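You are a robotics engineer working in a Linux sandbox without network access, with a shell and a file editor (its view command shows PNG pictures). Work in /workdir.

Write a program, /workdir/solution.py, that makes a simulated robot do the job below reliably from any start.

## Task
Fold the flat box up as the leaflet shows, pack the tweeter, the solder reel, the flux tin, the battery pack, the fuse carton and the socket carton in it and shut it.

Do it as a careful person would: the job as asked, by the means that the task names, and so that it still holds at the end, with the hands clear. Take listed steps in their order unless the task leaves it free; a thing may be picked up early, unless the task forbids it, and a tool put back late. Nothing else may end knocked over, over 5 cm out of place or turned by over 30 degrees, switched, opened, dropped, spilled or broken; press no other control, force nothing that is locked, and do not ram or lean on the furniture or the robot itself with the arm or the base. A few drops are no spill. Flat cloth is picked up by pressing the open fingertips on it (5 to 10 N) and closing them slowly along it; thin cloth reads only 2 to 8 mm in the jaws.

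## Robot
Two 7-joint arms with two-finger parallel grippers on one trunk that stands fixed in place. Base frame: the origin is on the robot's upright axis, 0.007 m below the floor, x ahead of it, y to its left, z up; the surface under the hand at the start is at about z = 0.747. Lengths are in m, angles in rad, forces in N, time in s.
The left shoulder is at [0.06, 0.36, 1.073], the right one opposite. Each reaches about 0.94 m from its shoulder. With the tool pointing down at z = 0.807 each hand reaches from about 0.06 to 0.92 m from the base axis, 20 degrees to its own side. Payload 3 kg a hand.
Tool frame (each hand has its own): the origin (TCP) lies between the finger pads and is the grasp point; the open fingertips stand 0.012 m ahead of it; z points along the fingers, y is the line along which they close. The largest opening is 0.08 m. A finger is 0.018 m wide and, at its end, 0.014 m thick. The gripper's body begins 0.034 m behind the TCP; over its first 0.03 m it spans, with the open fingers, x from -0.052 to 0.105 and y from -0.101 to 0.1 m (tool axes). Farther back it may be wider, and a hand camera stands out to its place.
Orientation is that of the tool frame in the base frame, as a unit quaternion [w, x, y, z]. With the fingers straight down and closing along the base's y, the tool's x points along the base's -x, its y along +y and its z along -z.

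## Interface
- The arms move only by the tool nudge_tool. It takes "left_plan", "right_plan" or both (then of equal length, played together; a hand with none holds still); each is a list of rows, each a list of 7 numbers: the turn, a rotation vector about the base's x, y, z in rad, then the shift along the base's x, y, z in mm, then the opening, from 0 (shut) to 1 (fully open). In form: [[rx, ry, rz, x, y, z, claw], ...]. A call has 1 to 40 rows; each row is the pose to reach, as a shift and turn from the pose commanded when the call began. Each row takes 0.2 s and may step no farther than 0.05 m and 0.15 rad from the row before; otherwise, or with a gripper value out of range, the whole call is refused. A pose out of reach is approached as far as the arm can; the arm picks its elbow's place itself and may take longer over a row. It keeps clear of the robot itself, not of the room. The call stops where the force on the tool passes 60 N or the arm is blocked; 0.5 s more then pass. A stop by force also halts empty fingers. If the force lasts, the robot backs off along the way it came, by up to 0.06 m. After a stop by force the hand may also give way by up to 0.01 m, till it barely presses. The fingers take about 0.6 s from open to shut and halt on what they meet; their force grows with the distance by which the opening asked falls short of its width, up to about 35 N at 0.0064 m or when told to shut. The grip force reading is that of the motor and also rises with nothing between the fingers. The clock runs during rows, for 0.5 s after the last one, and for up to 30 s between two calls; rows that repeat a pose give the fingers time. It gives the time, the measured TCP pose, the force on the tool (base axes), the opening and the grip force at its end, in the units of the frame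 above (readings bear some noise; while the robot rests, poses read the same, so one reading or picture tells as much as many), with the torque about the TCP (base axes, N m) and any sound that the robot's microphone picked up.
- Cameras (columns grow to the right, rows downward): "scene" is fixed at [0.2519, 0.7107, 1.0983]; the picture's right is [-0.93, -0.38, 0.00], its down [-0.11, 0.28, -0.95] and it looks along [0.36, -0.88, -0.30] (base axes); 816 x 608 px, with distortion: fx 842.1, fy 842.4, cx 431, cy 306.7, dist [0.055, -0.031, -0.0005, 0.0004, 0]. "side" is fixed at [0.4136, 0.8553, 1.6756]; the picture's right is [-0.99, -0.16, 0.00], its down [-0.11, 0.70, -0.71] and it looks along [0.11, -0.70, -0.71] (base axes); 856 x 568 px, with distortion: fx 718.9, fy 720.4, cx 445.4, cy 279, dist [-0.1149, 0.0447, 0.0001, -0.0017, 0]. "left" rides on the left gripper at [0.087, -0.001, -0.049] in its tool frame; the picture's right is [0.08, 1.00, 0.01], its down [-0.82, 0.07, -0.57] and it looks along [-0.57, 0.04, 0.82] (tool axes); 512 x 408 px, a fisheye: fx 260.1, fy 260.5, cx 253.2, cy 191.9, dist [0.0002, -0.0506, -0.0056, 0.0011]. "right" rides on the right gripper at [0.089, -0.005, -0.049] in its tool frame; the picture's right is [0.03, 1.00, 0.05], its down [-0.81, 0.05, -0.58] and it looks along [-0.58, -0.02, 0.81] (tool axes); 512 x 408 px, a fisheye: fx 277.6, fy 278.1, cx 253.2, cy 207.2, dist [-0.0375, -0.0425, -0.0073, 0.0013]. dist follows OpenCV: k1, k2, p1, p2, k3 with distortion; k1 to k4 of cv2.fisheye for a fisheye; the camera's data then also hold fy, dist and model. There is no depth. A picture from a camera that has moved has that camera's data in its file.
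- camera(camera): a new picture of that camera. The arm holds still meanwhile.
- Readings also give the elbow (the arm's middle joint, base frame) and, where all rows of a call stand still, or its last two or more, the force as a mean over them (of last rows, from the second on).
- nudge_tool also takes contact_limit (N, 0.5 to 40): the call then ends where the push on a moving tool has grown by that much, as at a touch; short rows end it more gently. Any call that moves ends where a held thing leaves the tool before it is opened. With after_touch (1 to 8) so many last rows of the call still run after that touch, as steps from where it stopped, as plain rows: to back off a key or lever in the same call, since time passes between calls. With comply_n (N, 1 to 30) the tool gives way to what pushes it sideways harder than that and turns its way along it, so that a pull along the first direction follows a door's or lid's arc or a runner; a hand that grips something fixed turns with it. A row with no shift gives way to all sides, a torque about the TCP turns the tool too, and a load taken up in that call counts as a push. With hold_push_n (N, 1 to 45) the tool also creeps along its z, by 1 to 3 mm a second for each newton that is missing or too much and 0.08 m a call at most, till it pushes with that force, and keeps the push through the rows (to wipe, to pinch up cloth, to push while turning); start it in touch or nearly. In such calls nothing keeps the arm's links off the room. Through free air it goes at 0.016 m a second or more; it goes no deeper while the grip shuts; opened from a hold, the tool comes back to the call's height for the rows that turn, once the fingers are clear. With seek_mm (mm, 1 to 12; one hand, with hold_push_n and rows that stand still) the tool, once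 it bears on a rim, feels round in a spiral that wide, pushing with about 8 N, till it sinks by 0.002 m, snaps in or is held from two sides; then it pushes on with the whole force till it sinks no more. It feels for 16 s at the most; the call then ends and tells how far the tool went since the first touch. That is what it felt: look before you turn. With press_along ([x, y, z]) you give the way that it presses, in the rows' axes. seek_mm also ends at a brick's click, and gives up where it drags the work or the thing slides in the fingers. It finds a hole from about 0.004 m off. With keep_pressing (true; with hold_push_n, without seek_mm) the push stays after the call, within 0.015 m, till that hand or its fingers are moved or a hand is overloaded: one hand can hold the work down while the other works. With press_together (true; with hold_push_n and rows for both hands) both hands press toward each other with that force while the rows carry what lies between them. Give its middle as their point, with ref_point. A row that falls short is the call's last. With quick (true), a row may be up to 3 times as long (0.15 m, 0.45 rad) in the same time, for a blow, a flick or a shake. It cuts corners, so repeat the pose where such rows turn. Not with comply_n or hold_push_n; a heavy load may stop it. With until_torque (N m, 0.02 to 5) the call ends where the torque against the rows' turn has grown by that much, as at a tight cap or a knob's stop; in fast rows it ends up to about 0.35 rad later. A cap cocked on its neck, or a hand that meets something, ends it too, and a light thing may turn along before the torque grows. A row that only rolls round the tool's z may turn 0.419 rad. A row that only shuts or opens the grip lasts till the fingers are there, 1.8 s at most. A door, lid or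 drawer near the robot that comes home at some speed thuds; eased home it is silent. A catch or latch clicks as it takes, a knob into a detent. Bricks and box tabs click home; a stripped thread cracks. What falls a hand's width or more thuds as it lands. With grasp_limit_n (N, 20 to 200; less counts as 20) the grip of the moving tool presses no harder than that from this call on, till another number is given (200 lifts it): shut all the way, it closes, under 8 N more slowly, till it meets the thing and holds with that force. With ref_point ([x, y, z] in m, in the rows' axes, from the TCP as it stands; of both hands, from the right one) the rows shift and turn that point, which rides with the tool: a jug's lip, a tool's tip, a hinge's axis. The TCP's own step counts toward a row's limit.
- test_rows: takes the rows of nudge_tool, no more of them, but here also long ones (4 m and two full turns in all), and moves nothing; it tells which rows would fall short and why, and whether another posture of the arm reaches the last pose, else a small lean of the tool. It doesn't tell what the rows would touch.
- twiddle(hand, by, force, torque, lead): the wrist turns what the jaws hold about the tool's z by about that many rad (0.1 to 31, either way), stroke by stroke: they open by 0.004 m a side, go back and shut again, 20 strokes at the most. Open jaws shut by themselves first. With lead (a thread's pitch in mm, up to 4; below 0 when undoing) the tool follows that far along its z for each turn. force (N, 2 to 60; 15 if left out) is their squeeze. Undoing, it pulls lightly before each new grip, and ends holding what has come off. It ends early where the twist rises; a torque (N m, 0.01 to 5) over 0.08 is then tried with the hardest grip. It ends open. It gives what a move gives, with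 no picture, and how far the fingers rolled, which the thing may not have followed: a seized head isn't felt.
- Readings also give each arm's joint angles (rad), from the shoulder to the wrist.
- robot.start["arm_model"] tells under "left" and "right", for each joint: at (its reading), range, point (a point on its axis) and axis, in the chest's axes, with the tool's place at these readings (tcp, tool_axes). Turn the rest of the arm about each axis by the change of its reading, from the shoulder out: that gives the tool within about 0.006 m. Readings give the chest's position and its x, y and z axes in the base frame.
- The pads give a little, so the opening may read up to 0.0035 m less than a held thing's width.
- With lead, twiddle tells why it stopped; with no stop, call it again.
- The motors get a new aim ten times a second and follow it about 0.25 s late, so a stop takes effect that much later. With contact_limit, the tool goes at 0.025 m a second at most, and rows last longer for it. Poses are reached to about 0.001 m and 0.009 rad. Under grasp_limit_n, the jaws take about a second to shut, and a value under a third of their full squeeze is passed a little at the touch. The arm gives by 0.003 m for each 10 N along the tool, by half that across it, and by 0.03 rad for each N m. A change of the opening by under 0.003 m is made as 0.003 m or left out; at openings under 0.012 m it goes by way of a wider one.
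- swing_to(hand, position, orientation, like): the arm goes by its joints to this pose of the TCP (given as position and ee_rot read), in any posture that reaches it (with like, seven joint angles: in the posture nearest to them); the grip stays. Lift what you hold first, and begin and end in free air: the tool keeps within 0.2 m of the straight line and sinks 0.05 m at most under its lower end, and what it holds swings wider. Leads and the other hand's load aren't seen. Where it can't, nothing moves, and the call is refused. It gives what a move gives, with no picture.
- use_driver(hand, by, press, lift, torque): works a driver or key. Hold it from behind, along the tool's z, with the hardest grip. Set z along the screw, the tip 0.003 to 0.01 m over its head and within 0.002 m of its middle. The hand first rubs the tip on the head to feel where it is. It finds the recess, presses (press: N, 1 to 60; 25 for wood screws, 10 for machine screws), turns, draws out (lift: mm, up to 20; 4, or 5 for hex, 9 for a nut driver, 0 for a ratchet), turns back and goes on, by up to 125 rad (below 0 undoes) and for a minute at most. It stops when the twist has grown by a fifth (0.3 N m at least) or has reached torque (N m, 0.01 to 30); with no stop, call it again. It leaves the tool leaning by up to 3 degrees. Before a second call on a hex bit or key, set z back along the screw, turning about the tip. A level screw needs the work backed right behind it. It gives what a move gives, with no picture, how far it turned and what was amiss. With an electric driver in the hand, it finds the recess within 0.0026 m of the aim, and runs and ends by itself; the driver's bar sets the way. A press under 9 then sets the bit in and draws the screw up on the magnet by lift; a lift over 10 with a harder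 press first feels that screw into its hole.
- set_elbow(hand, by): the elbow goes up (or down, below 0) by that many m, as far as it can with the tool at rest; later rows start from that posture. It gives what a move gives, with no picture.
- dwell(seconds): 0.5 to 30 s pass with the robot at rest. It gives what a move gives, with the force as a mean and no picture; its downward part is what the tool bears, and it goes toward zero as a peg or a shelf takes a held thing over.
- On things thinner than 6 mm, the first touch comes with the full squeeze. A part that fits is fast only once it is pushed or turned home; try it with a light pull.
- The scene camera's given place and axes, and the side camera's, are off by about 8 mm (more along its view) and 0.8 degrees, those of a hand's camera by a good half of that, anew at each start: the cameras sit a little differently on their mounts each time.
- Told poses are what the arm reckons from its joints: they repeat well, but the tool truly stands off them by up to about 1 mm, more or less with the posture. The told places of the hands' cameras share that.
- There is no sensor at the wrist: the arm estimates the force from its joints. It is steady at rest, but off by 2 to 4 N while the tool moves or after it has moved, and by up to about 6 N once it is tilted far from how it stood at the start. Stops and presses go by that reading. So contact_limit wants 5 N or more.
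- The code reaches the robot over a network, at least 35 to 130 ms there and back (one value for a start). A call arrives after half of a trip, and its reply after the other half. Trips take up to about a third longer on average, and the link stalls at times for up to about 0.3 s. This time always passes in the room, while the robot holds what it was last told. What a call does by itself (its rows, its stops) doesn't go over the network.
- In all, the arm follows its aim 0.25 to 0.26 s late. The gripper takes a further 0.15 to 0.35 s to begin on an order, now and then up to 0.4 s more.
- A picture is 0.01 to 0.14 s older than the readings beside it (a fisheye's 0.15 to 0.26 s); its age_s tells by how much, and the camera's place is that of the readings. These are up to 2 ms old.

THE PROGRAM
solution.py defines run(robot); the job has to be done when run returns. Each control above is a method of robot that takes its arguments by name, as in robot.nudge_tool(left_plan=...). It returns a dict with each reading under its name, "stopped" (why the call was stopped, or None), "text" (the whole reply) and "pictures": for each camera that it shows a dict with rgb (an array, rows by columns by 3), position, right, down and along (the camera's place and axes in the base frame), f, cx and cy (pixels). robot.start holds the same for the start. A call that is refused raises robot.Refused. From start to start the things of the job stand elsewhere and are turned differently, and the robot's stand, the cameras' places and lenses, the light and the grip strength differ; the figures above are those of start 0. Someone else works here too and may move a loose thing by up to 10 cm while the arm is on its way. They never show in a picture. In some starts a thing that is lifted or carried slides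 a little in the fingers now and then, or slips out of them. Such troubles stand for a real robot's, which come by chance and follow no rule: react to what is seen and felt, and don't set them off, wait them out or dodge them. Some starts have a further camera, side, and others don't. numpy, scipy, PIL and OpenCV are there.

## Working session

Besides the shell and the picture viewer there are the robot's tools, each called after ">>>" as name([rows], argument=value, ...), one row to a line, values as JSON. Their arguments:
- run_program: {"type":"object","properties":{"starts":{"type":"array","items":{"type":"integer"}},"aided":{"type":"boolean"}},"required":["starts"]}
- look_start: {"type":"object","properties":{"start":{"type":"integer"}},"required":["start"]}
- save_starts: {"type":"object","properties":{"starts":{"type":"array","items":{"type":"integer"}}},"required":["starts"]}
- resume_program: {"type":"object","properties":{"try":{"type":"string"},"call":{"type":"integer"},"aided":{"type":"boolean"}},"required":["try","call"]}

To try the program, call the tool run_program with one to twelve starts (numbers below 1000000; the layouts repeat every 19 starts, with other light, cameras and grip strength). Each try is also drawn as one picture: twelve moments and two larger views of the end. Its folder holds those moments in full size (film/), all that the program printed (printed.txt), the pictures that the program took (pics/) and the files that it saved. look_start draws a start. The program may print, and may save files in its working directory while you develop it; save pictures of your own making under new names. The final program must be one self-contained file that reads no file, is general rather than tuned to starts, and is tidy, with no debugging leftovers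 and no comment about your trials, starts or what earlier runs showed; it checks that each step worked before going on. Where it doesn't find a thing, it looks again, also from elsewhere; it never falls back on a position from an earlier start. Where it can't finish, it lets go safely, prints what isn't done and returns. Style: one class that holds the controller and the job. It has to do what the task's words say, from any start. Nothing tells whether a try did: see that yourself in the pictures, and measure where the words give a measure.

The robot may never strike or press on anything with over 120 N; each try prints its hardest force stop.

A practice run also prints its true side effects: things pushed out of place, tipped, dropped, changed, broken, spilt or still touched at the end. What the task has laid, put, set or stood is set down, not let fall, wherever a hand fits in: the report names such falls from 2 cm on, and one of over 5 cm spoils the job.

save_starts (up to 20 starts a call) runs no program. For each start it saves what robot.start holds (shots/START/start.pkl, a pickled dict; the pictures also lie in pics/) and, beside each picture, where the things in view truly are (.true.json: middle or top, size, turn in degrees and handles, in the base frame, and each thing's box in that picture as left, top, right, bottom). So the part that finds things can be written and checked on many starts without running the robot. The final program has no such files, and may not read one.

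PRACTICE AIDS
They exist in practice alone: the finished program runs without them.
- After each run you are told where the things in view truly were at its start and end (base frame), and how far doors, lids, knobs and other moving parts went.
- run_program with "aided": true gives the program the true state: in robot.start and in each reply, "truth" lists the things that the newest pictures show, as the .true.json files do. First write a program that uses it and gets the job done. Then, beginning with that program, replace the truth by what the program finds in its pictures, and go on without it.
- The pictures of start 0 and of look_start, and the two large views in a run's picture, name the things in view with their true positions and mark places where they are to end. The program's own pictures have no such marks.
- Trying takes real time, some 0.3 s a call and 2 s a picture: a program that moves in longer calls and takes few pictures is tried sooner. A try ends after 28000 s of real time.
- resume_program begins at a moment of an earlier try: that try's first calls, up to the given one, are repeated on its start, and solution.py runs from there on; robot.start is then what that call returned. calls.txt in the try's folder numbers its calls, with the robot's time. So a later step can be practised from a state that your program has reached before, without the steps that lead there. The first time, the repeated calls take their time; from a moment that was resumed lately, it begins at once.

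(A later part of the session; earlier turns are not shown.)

```bash
cd /workdir/dev; sed -n '521,$p' job.py
```

```text
                self.move({hand: way[:1]}, 15)
                self.move({hand: way[1:]})
                self.lower({hand: end})
                break
            except RuntimeError as stop:
                print(f'Carrying the {name}: {stop}')
                if 'left the tool' in str(stop) or np.linalg.norm(self.aim[hand][0] - end[0]) < 10:
                    break
                self.balked.append(end)
        self.parts[name] = np.r_[self.aim[hand][0][:2], self.box[2], 180], ROUGH_SIZE
        free = opened(self.aim[hand], self.measured(hand)[2] + 12)
        self.move({hand: [free] * 3 + [raised(free, 25)]}, 7, grasp_limit_n=200)
        self.move({hand: [raised(free, 90)]}, 20)

    def clear_away(self, name):
        def harmless():
            return name in self.parts and not self.in_the_way(self.parts[name][0][:3], 34)

        if not harmless():
            hand = self.sight(name)
            if not harmless():
                self.take(hand, name)
                self.set_aside(hand, name)
                self.sight(name)
        return harmless()

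    def obstacles(self, but):
        """Points on top of all that stands on the bench, but for one part."""
        return np.concatenate([(CELLS + np.multiply.outer(self.box[2] + self.heights, Z))[self.heights > 0],
                               to_base(self.box, folded(self.angles)[0] + CARD / 2 * Z),
                               *[rim_of(*part) for name, part in self.parts.items() if name != but]])

    # ------------------------------------------------------------ making room

    def clutter(self, frame, low, high):
        return within(low, frame, CELLS[self.heights > 0], 10).sum() + 5 * within(high, frame, CELLS[self.heights >= TALL], 1).sum()

    def work_place(self):
        """The frame in which both arms reach all round the blank: square to the bench, near its front edge.

        The depths on offer keep the near panels' edges well off the bench's edge, on which a fingertip would catch.
        """
        def frame(depth, y):
            edge = self.bench[0] - (y - self.bench[1]) * sind(self.bench[3]) / cosd(self.bench[3])
            return np.array([edge + depth, y, self.box[2], self.box[3] + (self.bench[3] - self.box[3] + 90) % 180 - 90])

        def cost(place):
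            reach = from_shoulder('right', to_base(place, [[-175, 0, 0], [-165, 214, 0]]))[0].max()
            return (abs(place[0] - 520) + abs(place[1] - (30 if self.fore == 'left' else -80)) + 4 * max(reach - 772, 0)
                    + self.clutter(place, *FOLDING_ZONES))

        return min((frame(depth, y) for depth in (190, 175, 160, 112, 100, 88) for y in range(-150, 111, 10)), key=cost)

    def in_the_way(self, points, margin):
        zones = MOVING_ZONES if self.off_station() else FOLDING_ZONES[0]
        swept = [within(zones, frame, points, margin) for frame in np.linspace(self.box, self.station, 12)]
        return within(FOLDING_ZONES[0], self.station, points, margin) | np.any(swept, axis=0)

    def off_station(self):
        return (abs(self.box - self.station) > [25, 40, 9, 9]).any()

    def make_room(self):
        """Moves the loose parts out of the way. If a hand has met something, it first looks whether they have been moved."""
        self.inspect()
        if self.hindered:
            self.sight_all()
        for name in self.loose:
            self.achieve(f'moving the {name} aside', self.clear_away, name)

    def set_aside(self, hand, name):
        """Sets the held part down on the nearest bare wood that is out of the way and leaves room to grip it."""
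        taken = np.zeros(self.heights.shape, bool)
        cells = np.int32(np.round((self.obstacles(name) - CELLS[0, 0])[:, :2] / CELL))
        taken[tuple(np.clip(cells, 0, np.array(taken.shape) - 1).T)] = True
        reach, home = from_shoulder(hand, CELLS)
        spare = np.min([CELL * ndimage.distance_transform_edt(~taken) - 62,
                        CELL * ndimage.distance_transform_edt(self.heights < TALL) - 130,
                        -to_frame(self.bench, CELLS)[..., 0] - 55, 760 - reach, reach - 330], axis=0)
        tip, tool, _ = self.aim[hand]
        cost = apart(CELLS, tip) - 30 * np.minimum(spare, 0) + 1e4 * self.in_the_way(CELLS, 44)
        cost += sum(500 * (apart(CELLS, other[0]) < 60) for other in self.balked)
        best = np.unravel_index(cost.argmin(), cost.shape)
        pitch = np.degrees(np.arcsin(tool[2, 0]))
        self.carry(hand, name, (CELLS[best] + tip[2] * Z, turn(Z, home[best]) @ facing(0, -pitch), 0))

    def slide_box(self):
        """Slides the box to its station: by the front wall once that stands, before that between a finger at each end."""
        def beside(off, up=0):
            return {hand: pusher(0, finger=np.sign(y))(abs(y) + off, up + max(1, .6 + 9 * abs(sind(sways[hand]))), NARROW, 4, sways[hand])
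                    for hand, y in ends.items()}

        self.make_room()
        self.inspect()
        if (abs(self.box - self.station) < [8, 15, 9, 3]).all():
            return True
        if self.clicks:
            hold = {self.fore: on_front_wall()}
            self.grip_front_wall()
        else:
            ends = {self.fore: -177, self.aft: 319}
            sways = {hand: np.interp(from_shoulder(hand, to_base(self.box, y * Y))[0], (280, 400, 700), (16, 0, -10)) for hand, y in ends.items()}
            hold = beside(-2.5)
            self.come_down(beside(8, 4))
            self.work({hand: [beside(8)[hand], hold[hand]] for hand in HANDS}, 4)
        frames = np.linspace(self.box, self.station, 21)
        try:
            self.move({hand: [pose_to_base(frame, pose) for frame in frames] for hand, pose in hold.items()}, 10, contact_limit=40)
            self.box = frames[-1]
        finally:
            if self.aft in hold:
                self.part_hands(unit(self.aim[self.fore][0] - self.aim[self.aft][0]), 15, -15)
        self.rise()

    def move_back(self):
        """Moves the packed box to where a hand has room to lean toward the robot."""
        self.station = min((self.station + [by, 0, 0, 0] for by in (0, *range(20, 130, 10))),
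                           key=lambda place: abs(place[0] - 560) + self.clutter(place, *SHUTTING_ZONES))
        return self.slide_box()

    # ------------------------------------------------------------ folding

    def pin(self, hand, pose, force=20):
        """Holds the box down, with fingertips that touch it in this pose."""
        self.come_down({hand: raised(pose, 5)})
        unloaded = self.reply[hand + '_contact_force'][2]
        self.work({hand: [raised(pose, -9)]}, 4)
        missing = force + unloaded - self.reply[hand + '_contact_force'][2]
        if missing > 3:
            self.work({hand: [raised(pose, -9 - min(missing / 1.7, 8))]}, 4)

    def expect(self, spans):
        """Notes the shapes that a fold toward these spans may leave."""
        self.outcomes = [{name: (1 - share) * self.angles[name] + share * np.mean(span) for name, span in spans.items()} for share in (.5, .8, 1)]

    def crease(self, spans, fold, *arguments):
        """Makes a fold, till its creases are seen to rest within these spans."""
        self.inspect()
        made, self.made = self.made, False
        if made and all(low < self.angles[name] < high for name, (low, high) in spans.items()):
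            self.outcomes = []
            return True
        self.keep_station()
        self.expect(spans)
        fold(*arguments)
        self.made = True

    def keep_station(self):
        self.make_room()
        self.inspect()
        if self.off_station():
            self.achieve('moving the box within reach', self.slide_box)

    def raise_edge(self, hand, pose, crease, length, top=48, tilt=3):
        """Walks a flat panel's edge up the back of a finger, and swings the panel up by it.

        Short panels need a firm push, which is gauged by how far the arm flexes.
        """
        edge, flex = crease + length, np.clip(280 / length, 3, 5.5)
        bite = 2 * flex
        self.come_down({hand: pose(edge + 8, 4, NARROW)})
        self.work({hand: [pose(edge + 8, -1, NARROW, 4, 0), pose(edge - 6, -1, NARROW, 4, 0), pose(edge - 6, 2, NARROW, 0, 0)]}, 4)
        for _ in range(3 if length < 50 else 2):
            self.work({hand: [pose(edge - bite + abs(twist) / 10, 2, NARROW, sway=sway + tilt, twist=twist) for sway, twist in WALK]})
            bite += np.clip(2 * (flex - apart(self.measured(hand)[0], self.aim[hand][0])), 0, flex / 2)
        arc = [pose(crease + length * cosd(angle) - np.interp(angle, (20, 48), (bite, 7.5)),
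                    max(2, length * sind(angle) - 6 - length / 45), NARROW, sway=0)
               for angle in (0, 14, *range(20, top, 10), top)]
        self.work({hand: arc}, max(3, length / 14))

    def side_pusher(self, hand, y, stagger=0, swivel=0):
        """The left hand takes the near side and the right hand the far one; they lean apart, for their wrists to pass."""
        mirror, s = (1 if each == 'left' else -1 for each in (self.fore, hand))
        return pusher(mirror * (swivel - 90 * s), (y - mirror * s * stagger) * Y, mirror, -13)

    def fold_side(self, s, y, crease, length):
        """Folds up a side wall or a wing with one hand, while the other holds the blank down across from it."""
        hand, other = HANDS[::s]
        push, hold = self.side_pusher(hand, y, 28), self.side_pusher(other, y, 48, 20)(52, CARD + 1, lean=2.5)
        ready = {each: [self.side_pusher(each, y, 70)(135 - gap / 2, 90, gap)] for each, gap in ((hand, NARROW), (other, WIDE))}
        self.work(ready)
        for each in HANDS:
            self.tuck_elbow(each)
        self.pin(other, hold, 28)
        self.raise_edge(hand, push, crease, length, tilt=-3)
        self.spread(hand)
        self.work({hand: [push(crease + 33, length - 14, NARROW)] * 3}, 8)
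        self.work({hand: [push(crease + 35, 55, NARROW)] + ready[hand], other: [raised(hold, 55)] + ready[other]}, 20)

    def set_sides(self):
        """Bends both side walls far over, so that they spring back upright."""
        push = {hand: self.side_pusher(hand, 0) for hand in HANDS}
        self.come_down({hand: pose(139, 25, NARROW) for hand, pose in push.items()})
        self.work({hand: [pose(120, 26, NARROW), pose(88, 26)] for hand, pose in push.items()}, 5)
        self.work({hand: [pose(*on_face(96.5, 36, angle), lean=-6) for angle in (135, 144, 153)] for hand, pose in push.items()}, 5)
        self.wait(4)
        self.work({hand: [pose(76, 52, lean=-6), pose(90, 95)] for hand, pose in push.items()}, 10)

    def pin_floor(self, force=20):
        self.pin(self.aft, (np.array([0, 60, CARD + 2]), facing(90, 0, 14), WIDE), force)

    def pin_front_wall(self, x):
        self.pin(self.fore, (np.array([x, -78, 50]), facing(-90, 0, -14), WIDE))

    def grip_front_wall(self):
        self.come_down({self.fore: opened(on_front_wall(), 30)})
        self.work({self.fore: [on_front_wall()] * 4}, grasp_limit_n=25)
        if not 5 < self.measured(self.fore)[2] < 14:
            raise RuntimeError('the front wall was missed')

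    def fold_ear(self, name, top):
        """Swings an ear in with the shut fingers, far enough that it springs back square."""
        s, end, _ = np.sign(CREASES[name][0])
        hand = self.fore if end < 0 else self.aft
        hinge = np.array([s * (98.5 - 1.5 * end), end * 78.4, 24])

        def pose(angle, off=0):
            along, behind = np.array([-s * sind(angle), end * cosd(angle), 0]), np.array([s * cosd(angle), end * sind(angle), 0])
            off += 4.5 + 11 * abs(cosd(angle)) + 6 * abs(sind(angle))
            return hinge + 42 * along + off * behind, facing(90 * end, 0, 10 * end), 0

        self.keep_station()
        if end < 0:
            self.pin_floor()
        else:
            self.pin_front_wall(-20 * s)
        self.come_down({hand: pose(0, 8)})
        self.work({hand: [pose(angle) for angle in np.linspace(0, top, 11)]}, 12)
        self.wait(4)
        self.work({hand: [pose(angle) for angle in np.linspace(top, 70, 5)] + [raised(pose(70), 60)]}, 20)
        self.rise()
        view, = self.look_from({hand: pose_to_base(self.box, ((60 * s, 100 * end, 135), facing(90 * end, 0, 10 * end), WIDE))})
        self.angles[name] = ear_angle(view, self.box, self.angles, name)
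        return self.angles[name] > top / 2

    def lock_front(self):
        """The front wall is locked once both of its tabs have clicked, and it is felt to stand after it was let go."""
        if self.clicks > 1:
            self.angles, self.outcomes = {**self.angles, **dict.fromkeys(LATCHED, 89.0)}, []
            self.inspect()
            self.grip_front_wall()
            self.rise()
            return True
        self.inspect()
        if self.outcomes and not self.clicks:
            self.unfold_front()
        self.keep_station()
        self.fold_front()

    def unfold_front(self):
        """Lays a front wall that has sprung back flat again, for a fresh start."""
        self.pin_floor()
        way = [(np.array([0, y, z]), facing(0), WIDE) for y, z in ((-88, 42), (-155, 38), (-180, 25), (-195, 12), (-200, 1))]
        self.come_down({self.fore: way[0]})
        self.work({self.fore: way}, 5)
        self.wait(4)
        self.rise()
        self.angles.update(front=0.0, top=0.0, inner=0.0)
        self.clicks, self.outcomes = 0, []

    def fold_front(self):
        """Raises the front wall and rolls the inner wall over the ears."""
        push = pusher(0, finger=-1)
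        self.pin_floor(25)
        self.expect(LATCHED)
        self.raise_edge(self.fore, push, 81.5, 95.5, 68)
        for out, z, lean in ((79, 86, 0), (63, 84, 0), (53, 75, 0), (52, 66, -4), (48, 57, -8), (46, 49, -10), (47, 40, -8)):
            self.work({self.fore: [push(out, z, lean=lean)] * 3}, 6)
        self.work({self.aft: [((0, 60, 20), facing(90, 0, 14), WIDE), ((0, 200, 100), facing(90), WIDE)]}, 15)
        for out, z, lean in ((52, 34, -5), (50, 20, 0), (54, 9, 0), (58, 5, 0)):
            self.squeeze([push(out - FINGER, z, 84.5 - out, lean)])
        for _ in range(ATTEMPTS):
            self.press_tabs()
            if self.clicks > 1:
                break
        free = np.array([0, -78, 13]), facing(0, -15), WIDE
        self.squeeze([free] * 3 + [raised(free, 25)])
        self.rise()

    def press_tabs(self):
        """Squeezes the double wall shut, in several bites if its tabs drag, and presses them home with the palm.

        Firm jaws hold the tabs over their slots; jaws that only just touch let them slide all the way in.
        """
        def palm(z, gap):
            return (0, -78, z), facing(0, -15), gap

        low = (0, -78, 6.5), facing(0), 0
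        for _ in range(12):
            self.squeeze([low] * 6)
            thickness = self.measured(self.fore)[2]
            self.squeeze([opened(low, thickness + 4)] * 3)
            if thickness < 10:
                break
        for gap in (0, thickness):
            self.squeeze([palm(10, thickness + 4)] * 3)
            self.squeeze([palm(9, gap)] * 6, 20)
            for z in (3, -2, -5, -7, -9):
                if self.reply[self.fore + '_contact_force'][2] < 39:
                    self.squeeze([palm(z, gap)], 20)
            self.squeeze([palm(5, gap)], 20)
        self.squeeze([palm(11, 13), opened(low, 13)])

    def squeeze(self, way, force=200):
        """Moves the fore hand slowly about the double wall, whose giving way reads as a lost grip."""
        for _ in range(3):
            try:
                return self.work({self.fore: way}, 4, grasp_limit_n=force)
            except RuntimeError as stop:
                if 'left the tool' not in str(stop):
                    raise

    def fold_back(self):
        """Raises the back wall. The box is tilted for a moment, for a finger to get under the flat lid's end."""
        arc = [at_lid_end(slope, 192.5, 31 - slope / 8) for slope in range(27, 118, 9)]
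        self.grip_front_wall()
        self.come_down({self.aft: pushing(330, 57, 18, -100)})
        self.work({self.fore: [on_front_wall(tilt) for tilt in range(0, 15, 2)]})
        self.work({self.aft: [pushing(295, 57, 18, -100)]}, 10)
        self.work({self.fore: [on_front_wall(tilt) for tilt in range(14, -1, -2)] + [raised(on_front_wall(), -4)]})
        self.work({self.aft: arc}, 12)
        self.work({self.aft: arc[:1:-1] + [raised(arc[2], 100)]}, 20)
        self.rise()

    def lay_out_lid(self):
        """Lays the lid on the bench again, for its wings and flap."""
        push = pusher(0, -45 * X)
        arc = [push(radius * cosd(angle) - 25.5, CARD + radius * sind(angle)) for angle, radius in (
            (80, 212), (65, 208), (50, 200), (35, 192), (20, 190), (8, 190), (2, 190))]
        self.work({self.aft: [push(10, 255)]})
        self.pin_front_wall(0)
        self.work({self.aft: arc}, 20)
        self.work({self.aft: [push(164.5, 1)]}, 4)
        self.wait(4)
        self.work({self.aft: arc[-2:2:-1]}, 20)
        self.rise()

    def fold_flap(self):
        """Folds the lid's flap only so far that it will spring against the front wall, and so hold the lid shut."""
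        push, hold = pusher(0, -35 * X), (np.array([-10, 150, CARD + 2]), facing(-90, 0, -12), WIDE)
        self.work({self.aft: [push(327, 120, NARROW)]})
        self.tuck_elbow(self.aft)
        self.pin(self.fore, hold)
        self.raise_edge(self.aft, push, 279.6, 39.4)
        self.spread(self.aft)
        arc = [push(*on_face(279.6, 31, angle)) for angle in (70, 90, 110, 125)]
        self.work({self.aft: [push(292, 22), *arc]}, 4)
        self.work({self.fore: [raised(hold, 20), ((-10, 120, 90), *hold[1:]), ((0, -40, 90), *hold[1:])]}, 15)
        self.work({self.aft: arc[::-1] + [push(305, 35), push(305, 80)]}, 8)

    # ------------------------------------------------------------ packing and shutting

    def stowed(self, name):
        """Whether a part was last seen on the box's floor, clear of the other parts and of the slots yet to be filled."""
        places = {part: to_frame(self.box, place[:3])[:2] for part, (place, _) in self.parts.items()}
        inside = {part: place for part, place in places.items() if (abs(place) < [85, 66]).all()}
        return name in inside and all(np.linalg.norm(inside[name] - inside.get(other, SLOTS[other][:2])) > (33 if other in inside else 43)
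                                      for other in PARTS if other != name)

    def stow(self, name):
        if not self.stowed(name):
            self.inspect()
        hand = self.sight(name)
        if self.stowed(name):
            return True
        self.made = True
        if self.take(hand, name):
            x, y, heading = SLOTS[name]
            z = self.aim[hand][0][2] - self.box[2] + CARD
            self.carry(hand, name, pose_to_base(self.box, ((x, y, z), facing(heading), 0)))
        else:
            self.set_aside(hand, name)

    def pack(self):
        """Packs the parts that are not seen in the box."""
        view, self.made = self.close_up(self.fore, to_base(self.box, 20 * X)), False
        missing = [name for name in PARTS if not (self.stowed(name) and self.refit(view, name, 55) and self.stowed(name))]
        for name in missing:
            self.achieve(f'packing the {name}', self.stow, name)
        self.loose = ()
        return not self.made

    def shut(self):
        """Lowers the lid, with its wings and then its flap tucked in, till it lies level and hides the parts' colours."""
        self.inspect()
        level = self.angles['back'] + self.angles['lid'] > 172 and agreement(self.views, self.box, self.angles) > .82
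        view, = self.look_from({self.fore: pose_to_base(self.box, ((0, -20, 245), facing(-60), WIDE))})
        floor = to_base(self.box, lattice(np.arange(-80, 81, 4), np.arange(0, 61, 4), [18])[:, :, 0])
        if np.mean(np.ptp(np.nan_to_num(colours(view, floor)), axis=2) > .15) > .02 or self.angles['back'] < 60:
            self.keep_station()
            self.set_back()
            self.tuck_wings()
        elif level and self.lid_height < 52:
            return True
        else:
            self.work({self.fore: [pushing(-160, 160, -20)]})
            self.work({self.aft: [raised(on_top(64), 80)]})
        self.tuck_flap()

    def set_back(self):
        """Bends the back wall upright, so that the lid springs back only half way."""
        arc = [at_lid_end(slope, 154.6, 17 - slope / 24) for slope in range(0, 118, 9)]
        self.grip_front_wall()
        self.come_down({self.aft: pushing(315, 10, 18, -100)})
        self.work({self.fore: [raised(on_front_wall(), -4)]})
        self.outcomes = LID_STATES
        self.work({self.aft: arc}, 12)
        self.wait(4)
        self.work({self.aft: arc[:4:-1]}, 20)

    def tuck_wings(self):
        """Swings the lid down with both wings held in, till they lie between the side walls.

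        They are clamped where the lid rests: a lid that is pushed without a hold on it shoves the box away.
        """
        def both(*bends):
            return {self.fore: [at_near_wing(85, *bend) for bend in bends], self.aft: [astride_far_wing(85, *bend) for bend in bends]}

        def clamping():
            return np.subtract(self.reply[self.fore + '_contact_force'], self.reply[self.aft + '_contact_force']) @ axes_of(self.box)[:, 0]

        rest, free = (44, max(12, self.angles['lid'] - 3)), opened(on_front_wall(), 30)
        swing = [bend for bend in ((55, 20), (66, 29), (76, 34)) if sum(bend) > sum(rest)] + [(92, 38)]
        bends = list(np.linspace((92, 41), (90, 64), 9))
        self.work({self.aft: [astride_far_wing(122, 38, 10, 135), astride_far_wing(122, *rest)]}, 12)
        self.work({self.fore: [free] * 4 + [raised(free, 50), ((0, -150, 110), facing(-90), WIDE)]}, 20, grasp_limit_n=200)
        self.tuck_elbow(self.fore)
        self.work({self.fore: [((150, -100, 120), facing(-100, 15), WIDE), at_near_wing(135, 66, 29), at_near_wing(128, *rest)]})
        try:
            slack = clamping()
            self.work(both(rest), 4)
            if clamping() < slack + 5:
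                raise RuntimeError('the wings were missed')
            self.work(both(*swing), 8)
            while bends and self.load() < 18:
                self.work(both(bends.pop(0)), 4)
        finally:
            self.part_hands(axes_of(self.box)[:, 0], 45, -17)
        if bends:
            self.free_wings(bends)
        self.work({self.aft: [on_top(66, 122), on_top(79, 122)]}, 5, contact_limit=25)
        self.wait(4)
        self.work({self.aft: [on_top(62, 122), on_top(57)]}, 8)
        self.work({self.fore: [((140, -130, 90), facing(-90), WIDE)]}, 20)

    def free_wings(self, bends):
        """A box that has slid forward leaves the wings stuck on the ears. It is pushed back while the lid makes its last bends."""
        self.work({self.fore: [((165, -125, 70), facing(-90, -5, -8), WIDE), before_front_wall(-150, 60)]}, 20)
        for y in range(-130, -94, 5):
            self.work({self.fore: [before_front_wall(y)]})
            while bends and self.load() < 10:
                self.work({self.aft: [astride_far_wing(102, *bends.pop(0))]}, 4)
        self.work({self.fore: [before_front_wall(-135, 60)]}, 10)

    def tuck_flap(self):
        """Pushes the box square, guides the flap in behind the front wall, and presses the lid home."""
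        self.work({self.aft: [on_top(64)]}, 10)
        self.work({self.fore: [pushing(-140, 135, -20)]})
        self.tuck_elbow(self.fore)
        self.work({self.fore: [before_front_wall(y, z, 0) for y, z in ((-140, 80), (-120, 39), (-83, 39), (-120, 45), (-120, 88))]}, 8)
        self.work({self.aft: [on_top(70)] * 2 + [on_top(79)], self.fore: [pushing(y, z, -35) for y, z in ((-90, 84), (-70, 68), (-65, 61))]}, 4)
        self.work({self.fore: [pushing(-100, 65, -35), pushing(-215, 110, -1)]}, 20)
        for way in ([on_top(92)], [on_top(72), on_top(78, 122), on_top(91, 122)]):
            self.work({self.aft: way}, 5)
            self.wait(4)
        self.lid_height = self.measured(self.aft)[0][2] - self.box[2]
        self.rise()

    # ------------------------------------------------------------ the job

    def steps(self):
        return [('finding the box', self.survey),
                ('moving the box within reach', self.slide_box),
                ('folding the near side', self.crease, {'side+': (33, 70)}, self.fold_side, 1, 0, 96.5, 45.5),
                ('folding the far side', self.crease, {'side-': (33, 70)}, self.fold_side, -1, 0, 96.5, 45.5),
                ('setting the sides upright', self.crease, UPRIGHT, self.set_sides),
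                ('folding the near front ear', self.fold_ear, 'front ear+', 138),
                ('folding the far front ear', self.fold_ear, 'front ear-', 138),
                ('locking the front wall', self.lock_front),
                ('folding the near back ear', self.fold_ear, 'back ear+', 157),
                ('folding the far back ear', self.fold_ear, 'back ear-', 157),
                ('raising the back wall', self.crease, {'back': (25, 70), 'lid': (-10, 45)}, self.fold_back),
                ('laying out the lid', self.crease, {'back': (-10, 16), 'lid': (-6, 22)}, self.lay_out_lid),
                ('folding the near wing', self.crease, {'wing+': (40, 72)}, self.fold_side, 1, 220, 92, 38),
                ('folding the far wing', self.crease, {'wing-': (40, 72)}, self.fold_side, -1, 220, 92, 38),
                ('folding the flap', self.crease, {'flap': (62, 125)}, self.fold_flap),
                ('packing the parts', self.pack),
                ('moving the box back', self.move_back),
                ('shutting the lid', self.shut)]

    def run(self):
        steps = self.steps()
        for k, step in enumerate(steps):
            try:
                self.achieve(*step)
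            except TimeoutError as failure:
                self.back_off()
                return print(f'Gave up {failure}. Not done:', ', '.join(task for task, *_ in steps[k:]))
        print('The box is folded, packed and shut.')
```

```bash
cd /workdir/dev; cat R; cat driver.py; cat ed.py; ls ../runs 2>/dev/null | tail -30; ls ..
```

```text
#!/bin/bash
# R state:first:last[:split] ...  -> resume script that picks the state by the robot's clock
cat > /workdir/solution.py <<EOF
import sys; sys.path.insert(0,'/workdir/dev')
from wrap import *
def run(robot):
    job.ATTEMPTS=3
    st,a,b,*sp=min((x.split(':') for x in '$*'.split()),key=lambda x:abs(pickle.load(open(f'/workdir/runs/{x[0]}.pkl','rb'))['reply']['clock']-robot.start['clock']))
    j=Dev(robot,st); j.split=int(sp[0]) if sp else 0
    try: j.go(int(a),int(b))
    except (RuntimeError,TimeoutError) as e: print(e)
EOF
import sys; sys.path.insert(0,'/workdir/dev')
from wrap import *
def run(robot):
    j=Dev(robot)
    try:
        j.go(0,1); print(j.bench,j.station); j.go(1)
    except (RuntimeError,TimeoutError) as e: print(e)
def ed(path,*pairs):
    s=open('/workdir/dev/'+path).read()
    for a,b in zip(pairs[::2],pairs[1::2]):
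        assert s.count(a)==1,(s.count(a),a)
        s=s.replace(a,b)
    open('/workdir/dev/'+path,'w').write(s)
def put(path,text):
    """replace the functions or methods defined in text by name; a new one goes after the one before it"""
    import re
    s=open('/workdir/dev/'+path).read(); text=text.strip('\n'); ind=re.match(' *',text).group(); end=None
    for blk in re.split(r'\n+(?=%sdef )'%ind,text):
        name=re.match(r' *def (\w+)',blk).group(1)
        m=re.search(r'^%sdef %s\(.*(\n+%s .*)*'%(ind,name,ind),s,re.M)
        if m: a,b=m.span()
        else: a=b=end; blk=('\n\n' if ind else '\n\n\n')+blk
        s=s[:a]+blk+s[b:]; end=a+len(blk)
    open('/workdir/dev/'+path,'w').write(s)
def cut(path,*names):
    import re
    s=open('/workdir/dev/'+path).read()
    for name in names:
        m=re.search(r'^( *)def %s\(.*(\n+\1 .*)*\n+'%name,s,re.M); s=s[:m.start()]+s[m.end():]
    open('/workdir/dev/'+path,'w').write(s)
131_start41
132_start31
132_start56
132_start58
132_start62
132_start63
132_start64
132_start67
132_start71
132_start72
132_start73
132_start74
132_start76
133_start76
134_start20
134_start25
134_start32
134_start46
134_start56
134_start62
134_start77
134_start78
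134_start79
134_start80
134_start83
134_start84
135_start25
135_start46
135_start62
135_start84
dev
pics
runs
shots
solution.py
start0
```

```bash
cd /workdir/dev; cat geo.py
```

```text
from contextlib import suppress
from itertools import product

import cv2
import numpy as np
from scipy import ndimage
from scipy.optimize import least_squares, linear_sum_assignment
from scipy.spatial.transform import Rotation

X, Y, Z = np.eye(3)
HANDS = ('left', 'right')


# ---------------------------------------------------------------- geometry

def sind(a):
    return np.sin(np.radians(a))


def cosd(a):
    return np.cos(np.radians(a))


def unit(v):
    return v / (np.linalg.norm(v, axis=-1, keepdims=True) + 1e-9)


def apart(a, b):
    """The distance between places, seen from above."""
    return np.linalg.norm(a[..., :2] - b[..., :2], axis=-1)


def turn(axis, degrees=1.0):
    return cv2.Rodrigues(np.asarray(axis, float) * np.radians(degrees))[0]


def axes_of(frame):
    """A frame is (x, y, z, yaw). It is mirrored where need be, so that its x always points to the robot."""
    return turn(Z, frame[3]) * [1 if cosd(frame[3]) < 0 else -1, 1, 1]


def to_base(frame, points):
    return np.asarray(points, float) @ axes_of(frame).T + frame[:3]


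def to_frame(frame, points):
    return (np.asarray(points, float) - frame[:3]) @ axes_of(frame)


def lattice(*axes):
    return np.stack(np.meshgrid(*axes, indexing='ij'), -1)


# ---------------------------------------------------------------- the box

def cutting_plan():
    """Each panel's parent and outline in the flat blank; its crease joins the first and last corner."""
    def band(*half):
        return np.array([*half, *[(-x, y) for x, y in half[::-1]]])

    plan = {'floor': (None, band((96.5, -81.5), (96.5, 81.5))),
            'front': ('floor', band((97.5, -81.5), (97.5, -126.5))),
            'top': ('front', band((94, -126.5), (94, -133.6))),
            'inner': ('top', band((94, -133.6), (92, -177), (70, -177), (70, -179.5), (37, -179.5), (37, -177))),
            'back': ('floor', band((96.5, 81.5), (96.5, 126.5))),
            'lid': ('back', band((93, 126.5), (93, 279.6))),
            'flap': ('lid', band((88.5, 279.6), (76.5, 319)))}
    for s, tag in ((1, '+'), (-1, '-')):
        for name, parent, corners in (
                ('side', 'floor', [(96.5, -78.4), (142, -78.4), (142, 78.4), (96.5, 78.4)]),
                ('front ear', 'side' + tag, [(99.5, -78.4), (99.5, -137.5), (129.5, -137.5), (140.5, -117), (140.5, -78.4)]),
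                ('back ear', 'side' + tag, [(99.5, 78.4), (99.5, 132), (129.5, 132), (140.5, 112), (140.5, 78.4)]),
                ('wing', 'lid', [(92, 133), (106, 140), (118, 152), (126, 165), (130, 177), (130, 261.5), (92, 275)])):
            plan[name + tag] = (parent, np.array(corners) * [s, 1])
    return plan


PANELS = cutting_plan()
CARD = 3.0


def edge_marks(corners, spacing=6.0):
    """Points along a panel's outline, in its middle plane, with their outward directions."""
    sense = np.sign(cv2.contourArea(np.float32(corners), oriented=True))
    points, outward = [], []
    for a, b in zip(corners, np.roll(corners, -1, 0)):
        n = int(np.ceil(np.linalg.norm(b - a) / spacing))
        points += [[*(a + (b - a) * (k + .5) / n), CARD / 2] for k in range(n)]
        outward += [sense * np.cross([*unit(b - a), 0], Z)] * n
    return np.array(points), np.array(outward)


MARKS = {name: edge_marks(corners) for name, (_, corners) in PANELS.items()}
OWNER = np.concatenate([[name] * len(points) for name, (points, _) in MARKS.items()])
CREASES = {name: (np.array([*c[0], CARD / 2]), np.sign(cv2.contourArea(np.float32(c), oriented=True))
                  * np.array([*unit(c[0] - c[-1]), 0])) for name, (_, c) in PANELS.items()}


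def folded(angles):
    """The edge marks of the box with these crease angles: places, outward directions, face normals."""
    placed, marks = {None: (np.eye(3), np.zeros(3))}, []
    for name, (parent, _) in PANELS.items():
        R, t = placed[parent]
        pivot, axis = CREASES[name]
        fold = turn(axis, angles.get(name, 0))
        R, t = placed[name] = R @ fold, t + R @ (pivot - fold @ pivot)
        points, outward = MARKS[name]
        marks.append([points @ R.T + t, outward @ R.T, np.tile(R[:, 2], (len(points), 1))])
    return np.concatenate(marks, axis=1)


# ---------------------------------------------------------------- pictures

def eye(view):
    """The camera's place and axes, corrected for how it sits on its bracket."""
    return view['at'] + view['axes'] @ view['seat'][:3], view['axes'] @ turn(view['seat'][3:])


def project(view, points):
    at, axes = eye(view)
    x, y, z = np.moveaxis((points - at) @ axes, -1, 0)
    r = np.hypot(x, y) + 1e-9
    angle = np.minimum(np.arctan2(r, z), 1.2)
    scale = angle * np.polyval([*view['dist'][::-1], 1], angle ** 2) / r
    return np.stack([x * scale * view['f'] + view['cx'], y * scale * view['fy'] + view['cy']], -1)


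def sample(image, pixels):
    pixels = np.float32(pixels)
    return cv2.remap(image, pixels[..., 0], pixels[..., 1], cv2.INTER_LINEAR, borderValue=(np.nan,) * 4)


def make_view(picture, tcp, tool, gap, seat):
    """A hand camera's picture, blanked outside the lens and where the hand itself shows."""
    view = {key: picture[key] for key in ('f', 'fy', 'cx', 'cy', 'dist')}
    view.update(at=np.array(picture['position']) * 1000, seat=seat,
                axes=Rotation.from_matrix(np.column_stack([picture[k] for k in ('right', 'down', 'along')])).as_matrix())
    rgb = cv2.GaussianBlur(np.float32(picture['rgb']), (0, 0), .7)
    clear = np.zeros(rgb.shape[:2], np.uint8)
    cv2.circle(clear, (round(view['cx']), round(view['cy'])), round(.47 * rgb.shape[1]), 1, -1)
    for s in (1, -1):
        for ys, zs in (((gap / 2 - 6, gap / 2 + 21), (-12, 20)), ((gap / 2 - 6, gap / 2 + 36), (-34, -4)), ((0, 110), (-45, -27))):
            corners = lattice([-10, 14], s * np.linspace(*ys, 4), zs).reshape(-1, 3) @ tool.T + tcp
            cv2.fillConvexPoly(clear, cv2.convexHull(np.int32(project(view, corners))), 0)
    rgb[clear == 0] = np.nan
    view.update(rgb=rgb, grey=rgb.mean(2))
    return view


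def outline(view, frame, angles, whole=False):
    """The marks on the box's silhouette: their numbers, face offsets, pixels and outward pixel directions."""
    points, outward, normal = folded(angles)
    squareness = (unit(to_frame(frame, eye(view)[0]) - points) * normal).sum(1)
    offset = np.sign(squareness)[:, None] * CARD / 2
    points = points + normal * offset
    pixels, ahead, out = project(view, to_base(frame, [points, points + np.cross(normal, outward), points + outward]))
    across = unit((ahead - pixels)[:, ::-1] * [1, -1])
    across *= np.sign((across * (out - pixels)).sum(1))[:, None]
    drawn = pixels - pixels.min(0) + 8
    covered = np.zeros(np.int32(drawn.max(0) + 9)[::-1], np.float32)
    for name in PANELS:
        cv2.fillPoly(covered, [np.int32(np.round(drawn[OWNER == name]))], 1)
    beyond = sample(covered, drawn[:, None] + across[:, None] * np.array([[2.5], [5]]))
    seen = sample(view['grey'], pixels[:, None] + across[:, None] * np.array([[-4], [4]]))
    keep = np.flatnonzero((beyond.max(1) < .5) & (whole | np.isfinite(seen).all(1)) & (abs(squareness) > .15))
    return keep, offset[keep], pixels[keep], across[keep]


def find_edges(view, pixels, across, reach):
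    """Along each direction, the offset of the best step from light to dark, and whether there is one."""
    steps = np.arange(-reach - 1, reach + 1.1, .25)
    line = sample(view['grey'], pixels[:, None] + across[:, None] * steps[:, None])
    drop = cv2.GaussianBlur(np.nan_to_num(line[:, :-8] - line[:, 8:]), (7, 1), 0)
    best = (drop * (1 - .4 * (steps[4:-4] / reach) ** 2)).argmax(1)
    rows = np.arange(len(best))
    return steps[best + 4], (drop[rows, best] > .08 * line[rows, best]) & (abs(steps[best + 4]) < reach)


def search_box(views, frame, angles, shifts, turns):
    """The few frames, among these shifts and turns, whose silhouette is lightest inside and darkest outside."""
    points, outward, _ = folded(angles)
    shifts = lattice(*shifts, [0]).reshape(-1, 1, 3)
    score = np.zeros((len(turns), len(shifts)))
    for view in views:
        keep = outline(view, frame, angles, whole=True)[0][::7]
        for i, by in enumerate(turns):
            inside, outside = (sample(view['grey'], project(view, shifts + to_base(frame + [0, 0, 0, by], marks)))
                               for marks in points[keep] + np.multiply.outer([-10, 10], outward[keep]))
            score[i] += np.nansum(np.clip(np.log((inside + 4) / (outside + 4)), -.3, .5), axis=1)
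    return [frame + [*shifts[score[i].argmax(), 0], turns[i]] for i in np.argsort(-score.max(1))[:6]]


def fit_box(views, frame, angles, loose=(), calibrate=False, level=True, reaches=(16, 8, 4, 3)):
    """Fits the frame and the loose creases to the pictures; with calibrate, also the height and the cameras' seats."""
    seats = list({id(view['seat']): view['seat'] for view in views}.values()) if calibrate else []
    prior = np.concatenate([frame, [angles[name] for name in loose], np.zeros(6 * len(seats))])
    spread = np.concatenate([[30, 30, 20 if calibrate and level else .01, 10], [10] * len(loose), [3, 3, 5, .35, .35, .35] * len(seats)])
    state = np.concatenate([prior[:4 + len(loose)], *seats])

    def unpack(values):
        for seat, part in zip(seats, values[4 + len(loose):].reshape(-1, 6)):
            seat[:] = part
        return values[:4], {**angles, **dict(zip(loose, values[4:]))}

    def misfit(values):
        now, bends = unpack(values)
        points, _, normal = folded(bends)
        errors = [((project(view, to_base(now, points[keep] + normal[keep] * offset)) - goal) * across).sum(1)
                  for view, keep, offset, goal, across in matches]
        errors = np.concatenate([[], *errors]) / (reach / 6)
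        return np.concatenate([np.sign(errors) * np.sqrt(np.log1p(errors ** 2)), 2 * (values - prior) / spread])

    for reach in reaches:
        matches = []
        for view in views:
            keep, offset, pixels, across = outline(view, *unpack(state))
            if len(keep):
                shift, ok = find_edges(view, pixels, across, reach)
                matches.append((view, keep[ok], offset[ok], (pixels + across * shift[:, None])[ok], across[ok]))
        state = least_squares(misfit, state, x_scale='jac', ftol=1e-3, max_nfev=12).x
    return unpack(state)


def support(views, frame, angles):
    """For each mark on the box's silhouette, 1 where it lies on an edge in its picture, else -1."""
    hits = []
    for view in views:
        keep, _, pixels, across = outline(view, frame, angles)
        if len(keep):
            hits += list(find_edges(view, pixels, across, 2)[1])
    return np.where(hits, 1, -1)


def agreement(views, frame, angles):
    marks = support(views, frame, angles)
    return np.sum(marks > 0) / max(len(marks), 40)


def ear_angle(view, frame, angles, name):
    """An ear that is folded in stands within the box's silhouette, but its cut top edge shows as a brown line."""
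    def brownness(angle):
        points, outward, normal = folded({**angles, name: angle})[:, OWNER == name]
        lines = to_base(frame, points + np.multiply.outer([0, -4.5, 4.5], normal))[:, outward[:, 2] > .7]
        tint = np.log(sample(view['rgb'], project(view, lines)) + 1) @ [1, 0, -1]
        return np.nan_to_num(tint[0] - tint[1:].mean(0)).mean()

    best = max(range(40, 125, 2), key=brownness)
    return best if brownness(best) > .05 else 0


def find_box(views, guess, angles, span, turns):
    """The box's frame, within these spans and turns of a guess."""
    shifts = [np.arange(-half, half + 1, 16) for half in span]
    frames = [fit_box(views, frame, angles, reaches=(20, 10, 6))[0] for frame in search_box(views, guess, angles, shifts, turns)]
    return max(frames, key=lambda frame: agreement(views, frame, angles))


# ---------------------------------------------------------------- the bench and the parts

CELL = 4.0
TALL = 400
RING = np.array([[cosd(a), sind(a), 0] for a in range(0, 360, 15)])
CELLS = lattice(np.arange(200, 1060, CELL), np.arange(-800, 720, CELL), [0.0])[:, :, 0]

# hue (None for black), usual size, whether round, share of the height (from the top) that has the hue
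PARTS = {'tweeter': (None, (42, 42, 19), True, .3),
         'solder reel': (133, (42, 42, 20), True, 1),
         'flux tin': (48, (41, 41, 18), True, .3),
         'battery pack': (221, (52, 30, 16), False, 1),
         'fuse carton': (0, (47, 30, 18), False, .8),
         'socket carton': (23, (48, 32, 20), False, .8)}


def morph(image, operation, cells):
    return cv2.morphologyEx(np.float32(image), operation, cv2.getStructuringElement(cv2.MORPH_ELLIPSE, (cells, cells)))


def colours(view, points):
    """The colours at these points, as shares of the card's white."""
    return np.float32(sample(view['rgb'], project(view, points)) / view['white'])


def against(rgb, wood):
    """How much lighter than the wood these colours are, and how their tint differs (logarithms)."""
    ratio = np.log((rgb + .02) / (wood + .02))
    return ratio.mean(-1), ratio - ratio.mean(-1, keepdims=True)


def unlike(rgb, wood):
    """Over 1 for colours that the wood does not take on, even in a shadow."""
    light, tint = against(rgb, wood)
    return np.nan_to_num(np.hypot(np.maximum(light / .3, -light / .7), np.linalg.norm(tint, axis=-1) / .13))


def likeness(rgb, hue, wood):
    """How strongly each pixel shows a part's colour."""
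    if hue is None:
        light, tint = against(rgb, wood)
        dark = np.clip(.1 - light - np.maximum(tint @ [1, 0, -1], -.4), 0, 1.2) / 2
        return np.nan_to_num(dark * np.clip(2 - np.ptp(rgb, axis=-1) / .12, 0, 1))
    h, s, v = cv2.split(cv2.cvtColor(np.nan_to_num(rgb), cv2.COLOR_RGB2HSV))
    floor, width, gain = (np.ptp(wood), 22, 1) if hue < 90 else (.03, 45, 2)
    return gain * np.maximum(s * v - floor, 0) * np.exp(-(((h - hue + 180) % 360 - 180) / width) ** 2)


def score_parts(views, wood, height):
    """For each part and cell, how much a patch of that part's colour and size shows there, white print included."""
    total, weights = 0, .01
    for view in views:
        top = colours(view, CELLS + [0, 0, height + 17])
        nearness = 300 / np.linalg.norm(CELLS + [0, 0, height] - view['at'], axis=2)
        weight = morph(np.isfinite(top[..., 0]), cv2.MORPH_ERODE, 13) * nearness ** 4
        white = np.nan_to_num(np.maximum(top[..., 2] - wood[2] - .05, 0))
        patches = []
        for hue, _, disc, _ in PARTS.values():
            patch = likeness(top, hue, wood)
            if hue is not None:
                patch = np.minimum(morph(patch, cv2.MORPH_DILATE, 9), patch + 2 * white)
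            patch = morph(patch, cv2.MORPH_CLOSE, 5)
            patches.append(cv2.GaussianBlur(morph(patch, cv2.MORPH_OPEN, 7) - morph(patch, cv2.MORPH_OPEN, 19), (0, 0), 2.5))
        total, weights = total + weight * np.array(patches), weights + weight
    return np.float32(total / weights)


def find_parts(views, wood, allowed, height):
    """Where the parts are, of those that show."""
    scores = score_parts(views, wood, height)
    best = scores.max(0)
    rows, cols = np.nonzero((best == morph(best, cv2.MORPH_DILATE, 13)) & (best > .06) & allowed)
    table = scores[:, rows, cols]
    return {list(PARTS)[i]: CELLS[rows[j], cols[j]] + [0, 0, height]
            for i, j in zip(*linear_sum_assignment(-table)) if table[i, j] > .06}


def fit_silhouette(hull, slant, size, disc):
    """Fits a disc or a block of about this size, seen at a slant, to an outline: misfit, middle, yaw and scale."""
    angles, yaws = np.arange(0, 360, 6), np.arange(90, 270, 2)[:, None]
    ways = np.column_stack([cosd(angles), sind(angles)])
    extent = (hull @ ways.T).max(0)
    middle = 2 * extent @ ways / len(ways)
    extent = extent - ways @ middle - size[2] / 2 * abs(ways @ slant)
    radius = size[0] / 2 if disc else 2
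    models = radius + (size[0] / 2 - radius) * abs(cosd(angles - yaws)) + (size[1] / 2 - radius) * abs(sind(angles - yaws))
    scales = np.clip(models @ extent / (models ** 2).sum(1), .88, 1.14)
    misfits = np.sqrt(np.mean((extent - scales[:, None] * models) ** 2, axis=1))
    best = misfits.argmin()
    return misfits[best], middle, yaws[best, 0], scales[best]


def patches(like, dark):
    """The strength of each peak and the patch round it. Dark ones are cut at several levels, and rid of narrow shadows."""
    peaks, count = ndimage.label((like == ndimage.maximum_filter(like, 41)) & (like > (.3 if dark else .15)))
    for number, cut in product(range(1, count + 1), (.5, .65, .8) if dark else (.3,)):
        peak = like[peaks == number][0]
        labels = ndimage.label(cv2.morphologyEx(np.uint8(like > cut * peak), cv2.MORPH_CLOSE, np.ones((5, 5))))[0]
        patch = labels == labels[peaks == number][0]
        labels, pieces = ndimage.label(morph(ndimage.binary_fill_holes(patch), cv2.MORPH_OPEN, 33) if dark else patch)
        yield from ((peak, labels == piece + 1) for piece in range(pieces))


def bare_discs(view, near, span):
    """The places of plain grey discs with a rim all round: the metal bottoms of parts that lie upside down."""
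    top = np.nan_to_num(colours(view, lattice(*[np.arange(-span, span)] * 2, [0])[:, :, 0] + near))
    circles = cv2.HoughCircles(np.uint8(255 * top[..., 2].clip(0, 1)), cv2.HOUGH_GRADIENT_ALT, 1, 20, None, 200, .8, 14, 23)
    for y, x, radius in [] if circles is None else circles[0]:
        place = near + [x - span, y - span, 0]
        core, inside, outside = colours(view, place + np.multiply.outer([11, radius - 2.5, radius + 2.5], RING))
        if core.std() < .05 and core.mean() > .45 and np.percentile(abs(outside / inside - 1).max(1), 15) > .06:
            yield place[:2]


def fit_part(view, name, near, wood, others, span):
    """The frame and the size, as it lies, of a part that shows near this place and not at the others' places; or None."""
    hue, (length, width, height), disc, share = PARTS[name]
    faces = [((length, width, height), disc, share), ((length, height * (share if disc else 1), width), False, 1 - disc * .7),
             ((width, height, length), False, 1 - disc * .7)]
    middle = near[:3] + height / 2 * Z
    top = colours(view, lattice(*[np.arange(-span, span)] * 2, [0])[:, :, 0] + middle)
    like = cv2.GaussianBlur(likeness(top, hue, wood), (0, 0), .8)
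    whole = cv2.erode(np.uint8(np.isfinite(top[..., 0])), None, iterations=2, borderValue=0)
    fits = [(0, place, 180, np.array(faces[0][0], float)) for place in bare_discs(view, near[:3] + height * Z, span) if share < .5]
    for peak, patch in patches(cv2.morphologyEx(like, cv2.MORPH_TOPHAT, np.ones((61, 61))), hue is None):
        hull = cv2.convexHull(np.argwhere(patch))[:, 0] - span + middle[:2]
        slant = (hull.mean(0) - view['at'][:2]) / (view['at'][2] - middle[2])
        for k, (size, round_face, shown) in enumerate(faces):
            misfit, place, yaw, scale = fit_silhouette(hull, slant * shown, size, round_face)
            place -= slant * (size[2] * (1 - shown / 2) - height / 2) * (not disc or round_face)
            if misfit < 2.5 and whole[patch].all():
                fits.append((misfit + .4 * (k > 0) - 2 * peak, place, yaw, scale * np.maximum(size, height)))
    for _, place, yaw, size in sorted(fits, key=lambda fit: fit[0] + apart(fit[1], near) / 100):
        if all(apart(place, other) > 22 for other in others):
            return np.r_[place, near[2], yaw], size


def find_rim(tops, through, heading, offsets, turns, half):
    """The straight line of strongest colour change near a given one: a point on it and its inward heading."""
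    def strength(offset, by):
        inward = turn(Z, heading + by)
        line = through + inward[:, 0] * offset + np.outer(np.arange(-half, half, 8), inward[:, 1])
        cells = (line + np.multiply.outer([6, -6], inward[:, :1].T) - CELLS[0, 0])[..., 1::-1] / CELL
        light, tint = against(*np.concatenate([sample(top, cells) for top in tops], axis=1))
        steps = np.column_stack([light, 4 * tint])[np.isfinite(light)]
        return np.linalg.norm(np.median(steps, axis=0)) if len(steps) > 40 else 0

    offset, by = max(lattice(offsets, turns).reshape(-1, 2), key=lambda line: strength(*line))
    return through + turn(Z, heading + by)[:, 0] * offset, heading + by


def smooth_wood(top, where):
    """The colour that bare wood would have in each cell of this picture."""
    x, y, _ = np.moveaxis(CELLS / 1000, -1, 0)
    where = where & np.isfinite(top[..., 0])
    x, y = np.clip(x, x[where].min(), x[where].max()), np.clip(y, y[where].min(), y[where].max())
    terms, logs = np.stack([x ** 0, x, y, x * x, x * y, y * y], -1), np.log(top + .02)
    fit = np.median(logs[where], axis=0)
    for _ in range(4):
        error = np.linalg.norm(logs - fit, axis=2)
        near = where & (error <= np.percentile(error[where], 75))
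        fit = terms @ np.linalg.lstsq(terms[near], logs[near], rcond=None)[0]
    return np.exp(fit) - .02


def chart_bench(views, frame):
    """The wood's colour, the bench's frame at its front right corner, and how high things may stand on each cell."""
    blank = np.zeros(CELLS.shape[:2], np.uint8)
    marks = (to_base(frame, folded({})[0]) - CELLS[0, 0])[:, 1::-1] / CELL
    for name in PANELS:
        cv2.fillPoly(blank, [np.int32(np.round(marks[OWNER == name]))], 1)
    blank = morph(blank, cv2.MORPH_DILATE, 7) > 0
    tops = [np.where(blank[..., None], np.nan, colours(view, CELLS + [0, 0, frame[2]])) for view in views]

    front, heading = find_rim(tops, 255 * X, 0, np.arange(0, frame[0] - 310, 4), np.arange(-14, 15), 500)
    deep = turn(Z, heading)[:, 0]
    end, _ = find_rim(tops, front + 220 * deep, heading + 90, np.arange(-780, -430, 4), [0], 200)
    bench = np.array([*(end - 220 * deep)[:2], frame[2], heading + 180])
    ahead, beyond, _ = np.moveaxis(to_frame(bench, CELLS), -1, 0)

    open_bench = (ahead < -8) & (beyond < -8) & ~blank
    wood = np.nanmedian(np.array(tops)[:, open_bench & (ahead > -380)], axis=(0, 1))
    even = [top / smooth_wood(top, open_bench & (ahead > -400)) * wood for top in tops]
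    top = np.ma.median(np.ma.masked_invalid(even), axis=0).filled(np.nan)
    taken = open_bench & (unlike(top, wood) > 1)
    distance, nearest = ndimage.distance_transform_edt(np.isnan(top[..., 0]) & open_bench, return_indices=True)
    suspect = taken[tuple(nearest)] & (distance < 10)
    bulky = morph(morph(suspect, cv2.MORPH_CLOSE, 3), cv2.MORPH_OPEN, 19)
    bulky = morph(morph(bulky, cv2.MORPH_DILATE, 11) * suspect, cv2.MORPH_CLOSE, 15)
    heights = np.where((bulky > 0) | (beyond > 0), TALL, 16 * ndimage.binary_opening(taken, np.ones((2, 2))))
    return wood, bench, heights
```

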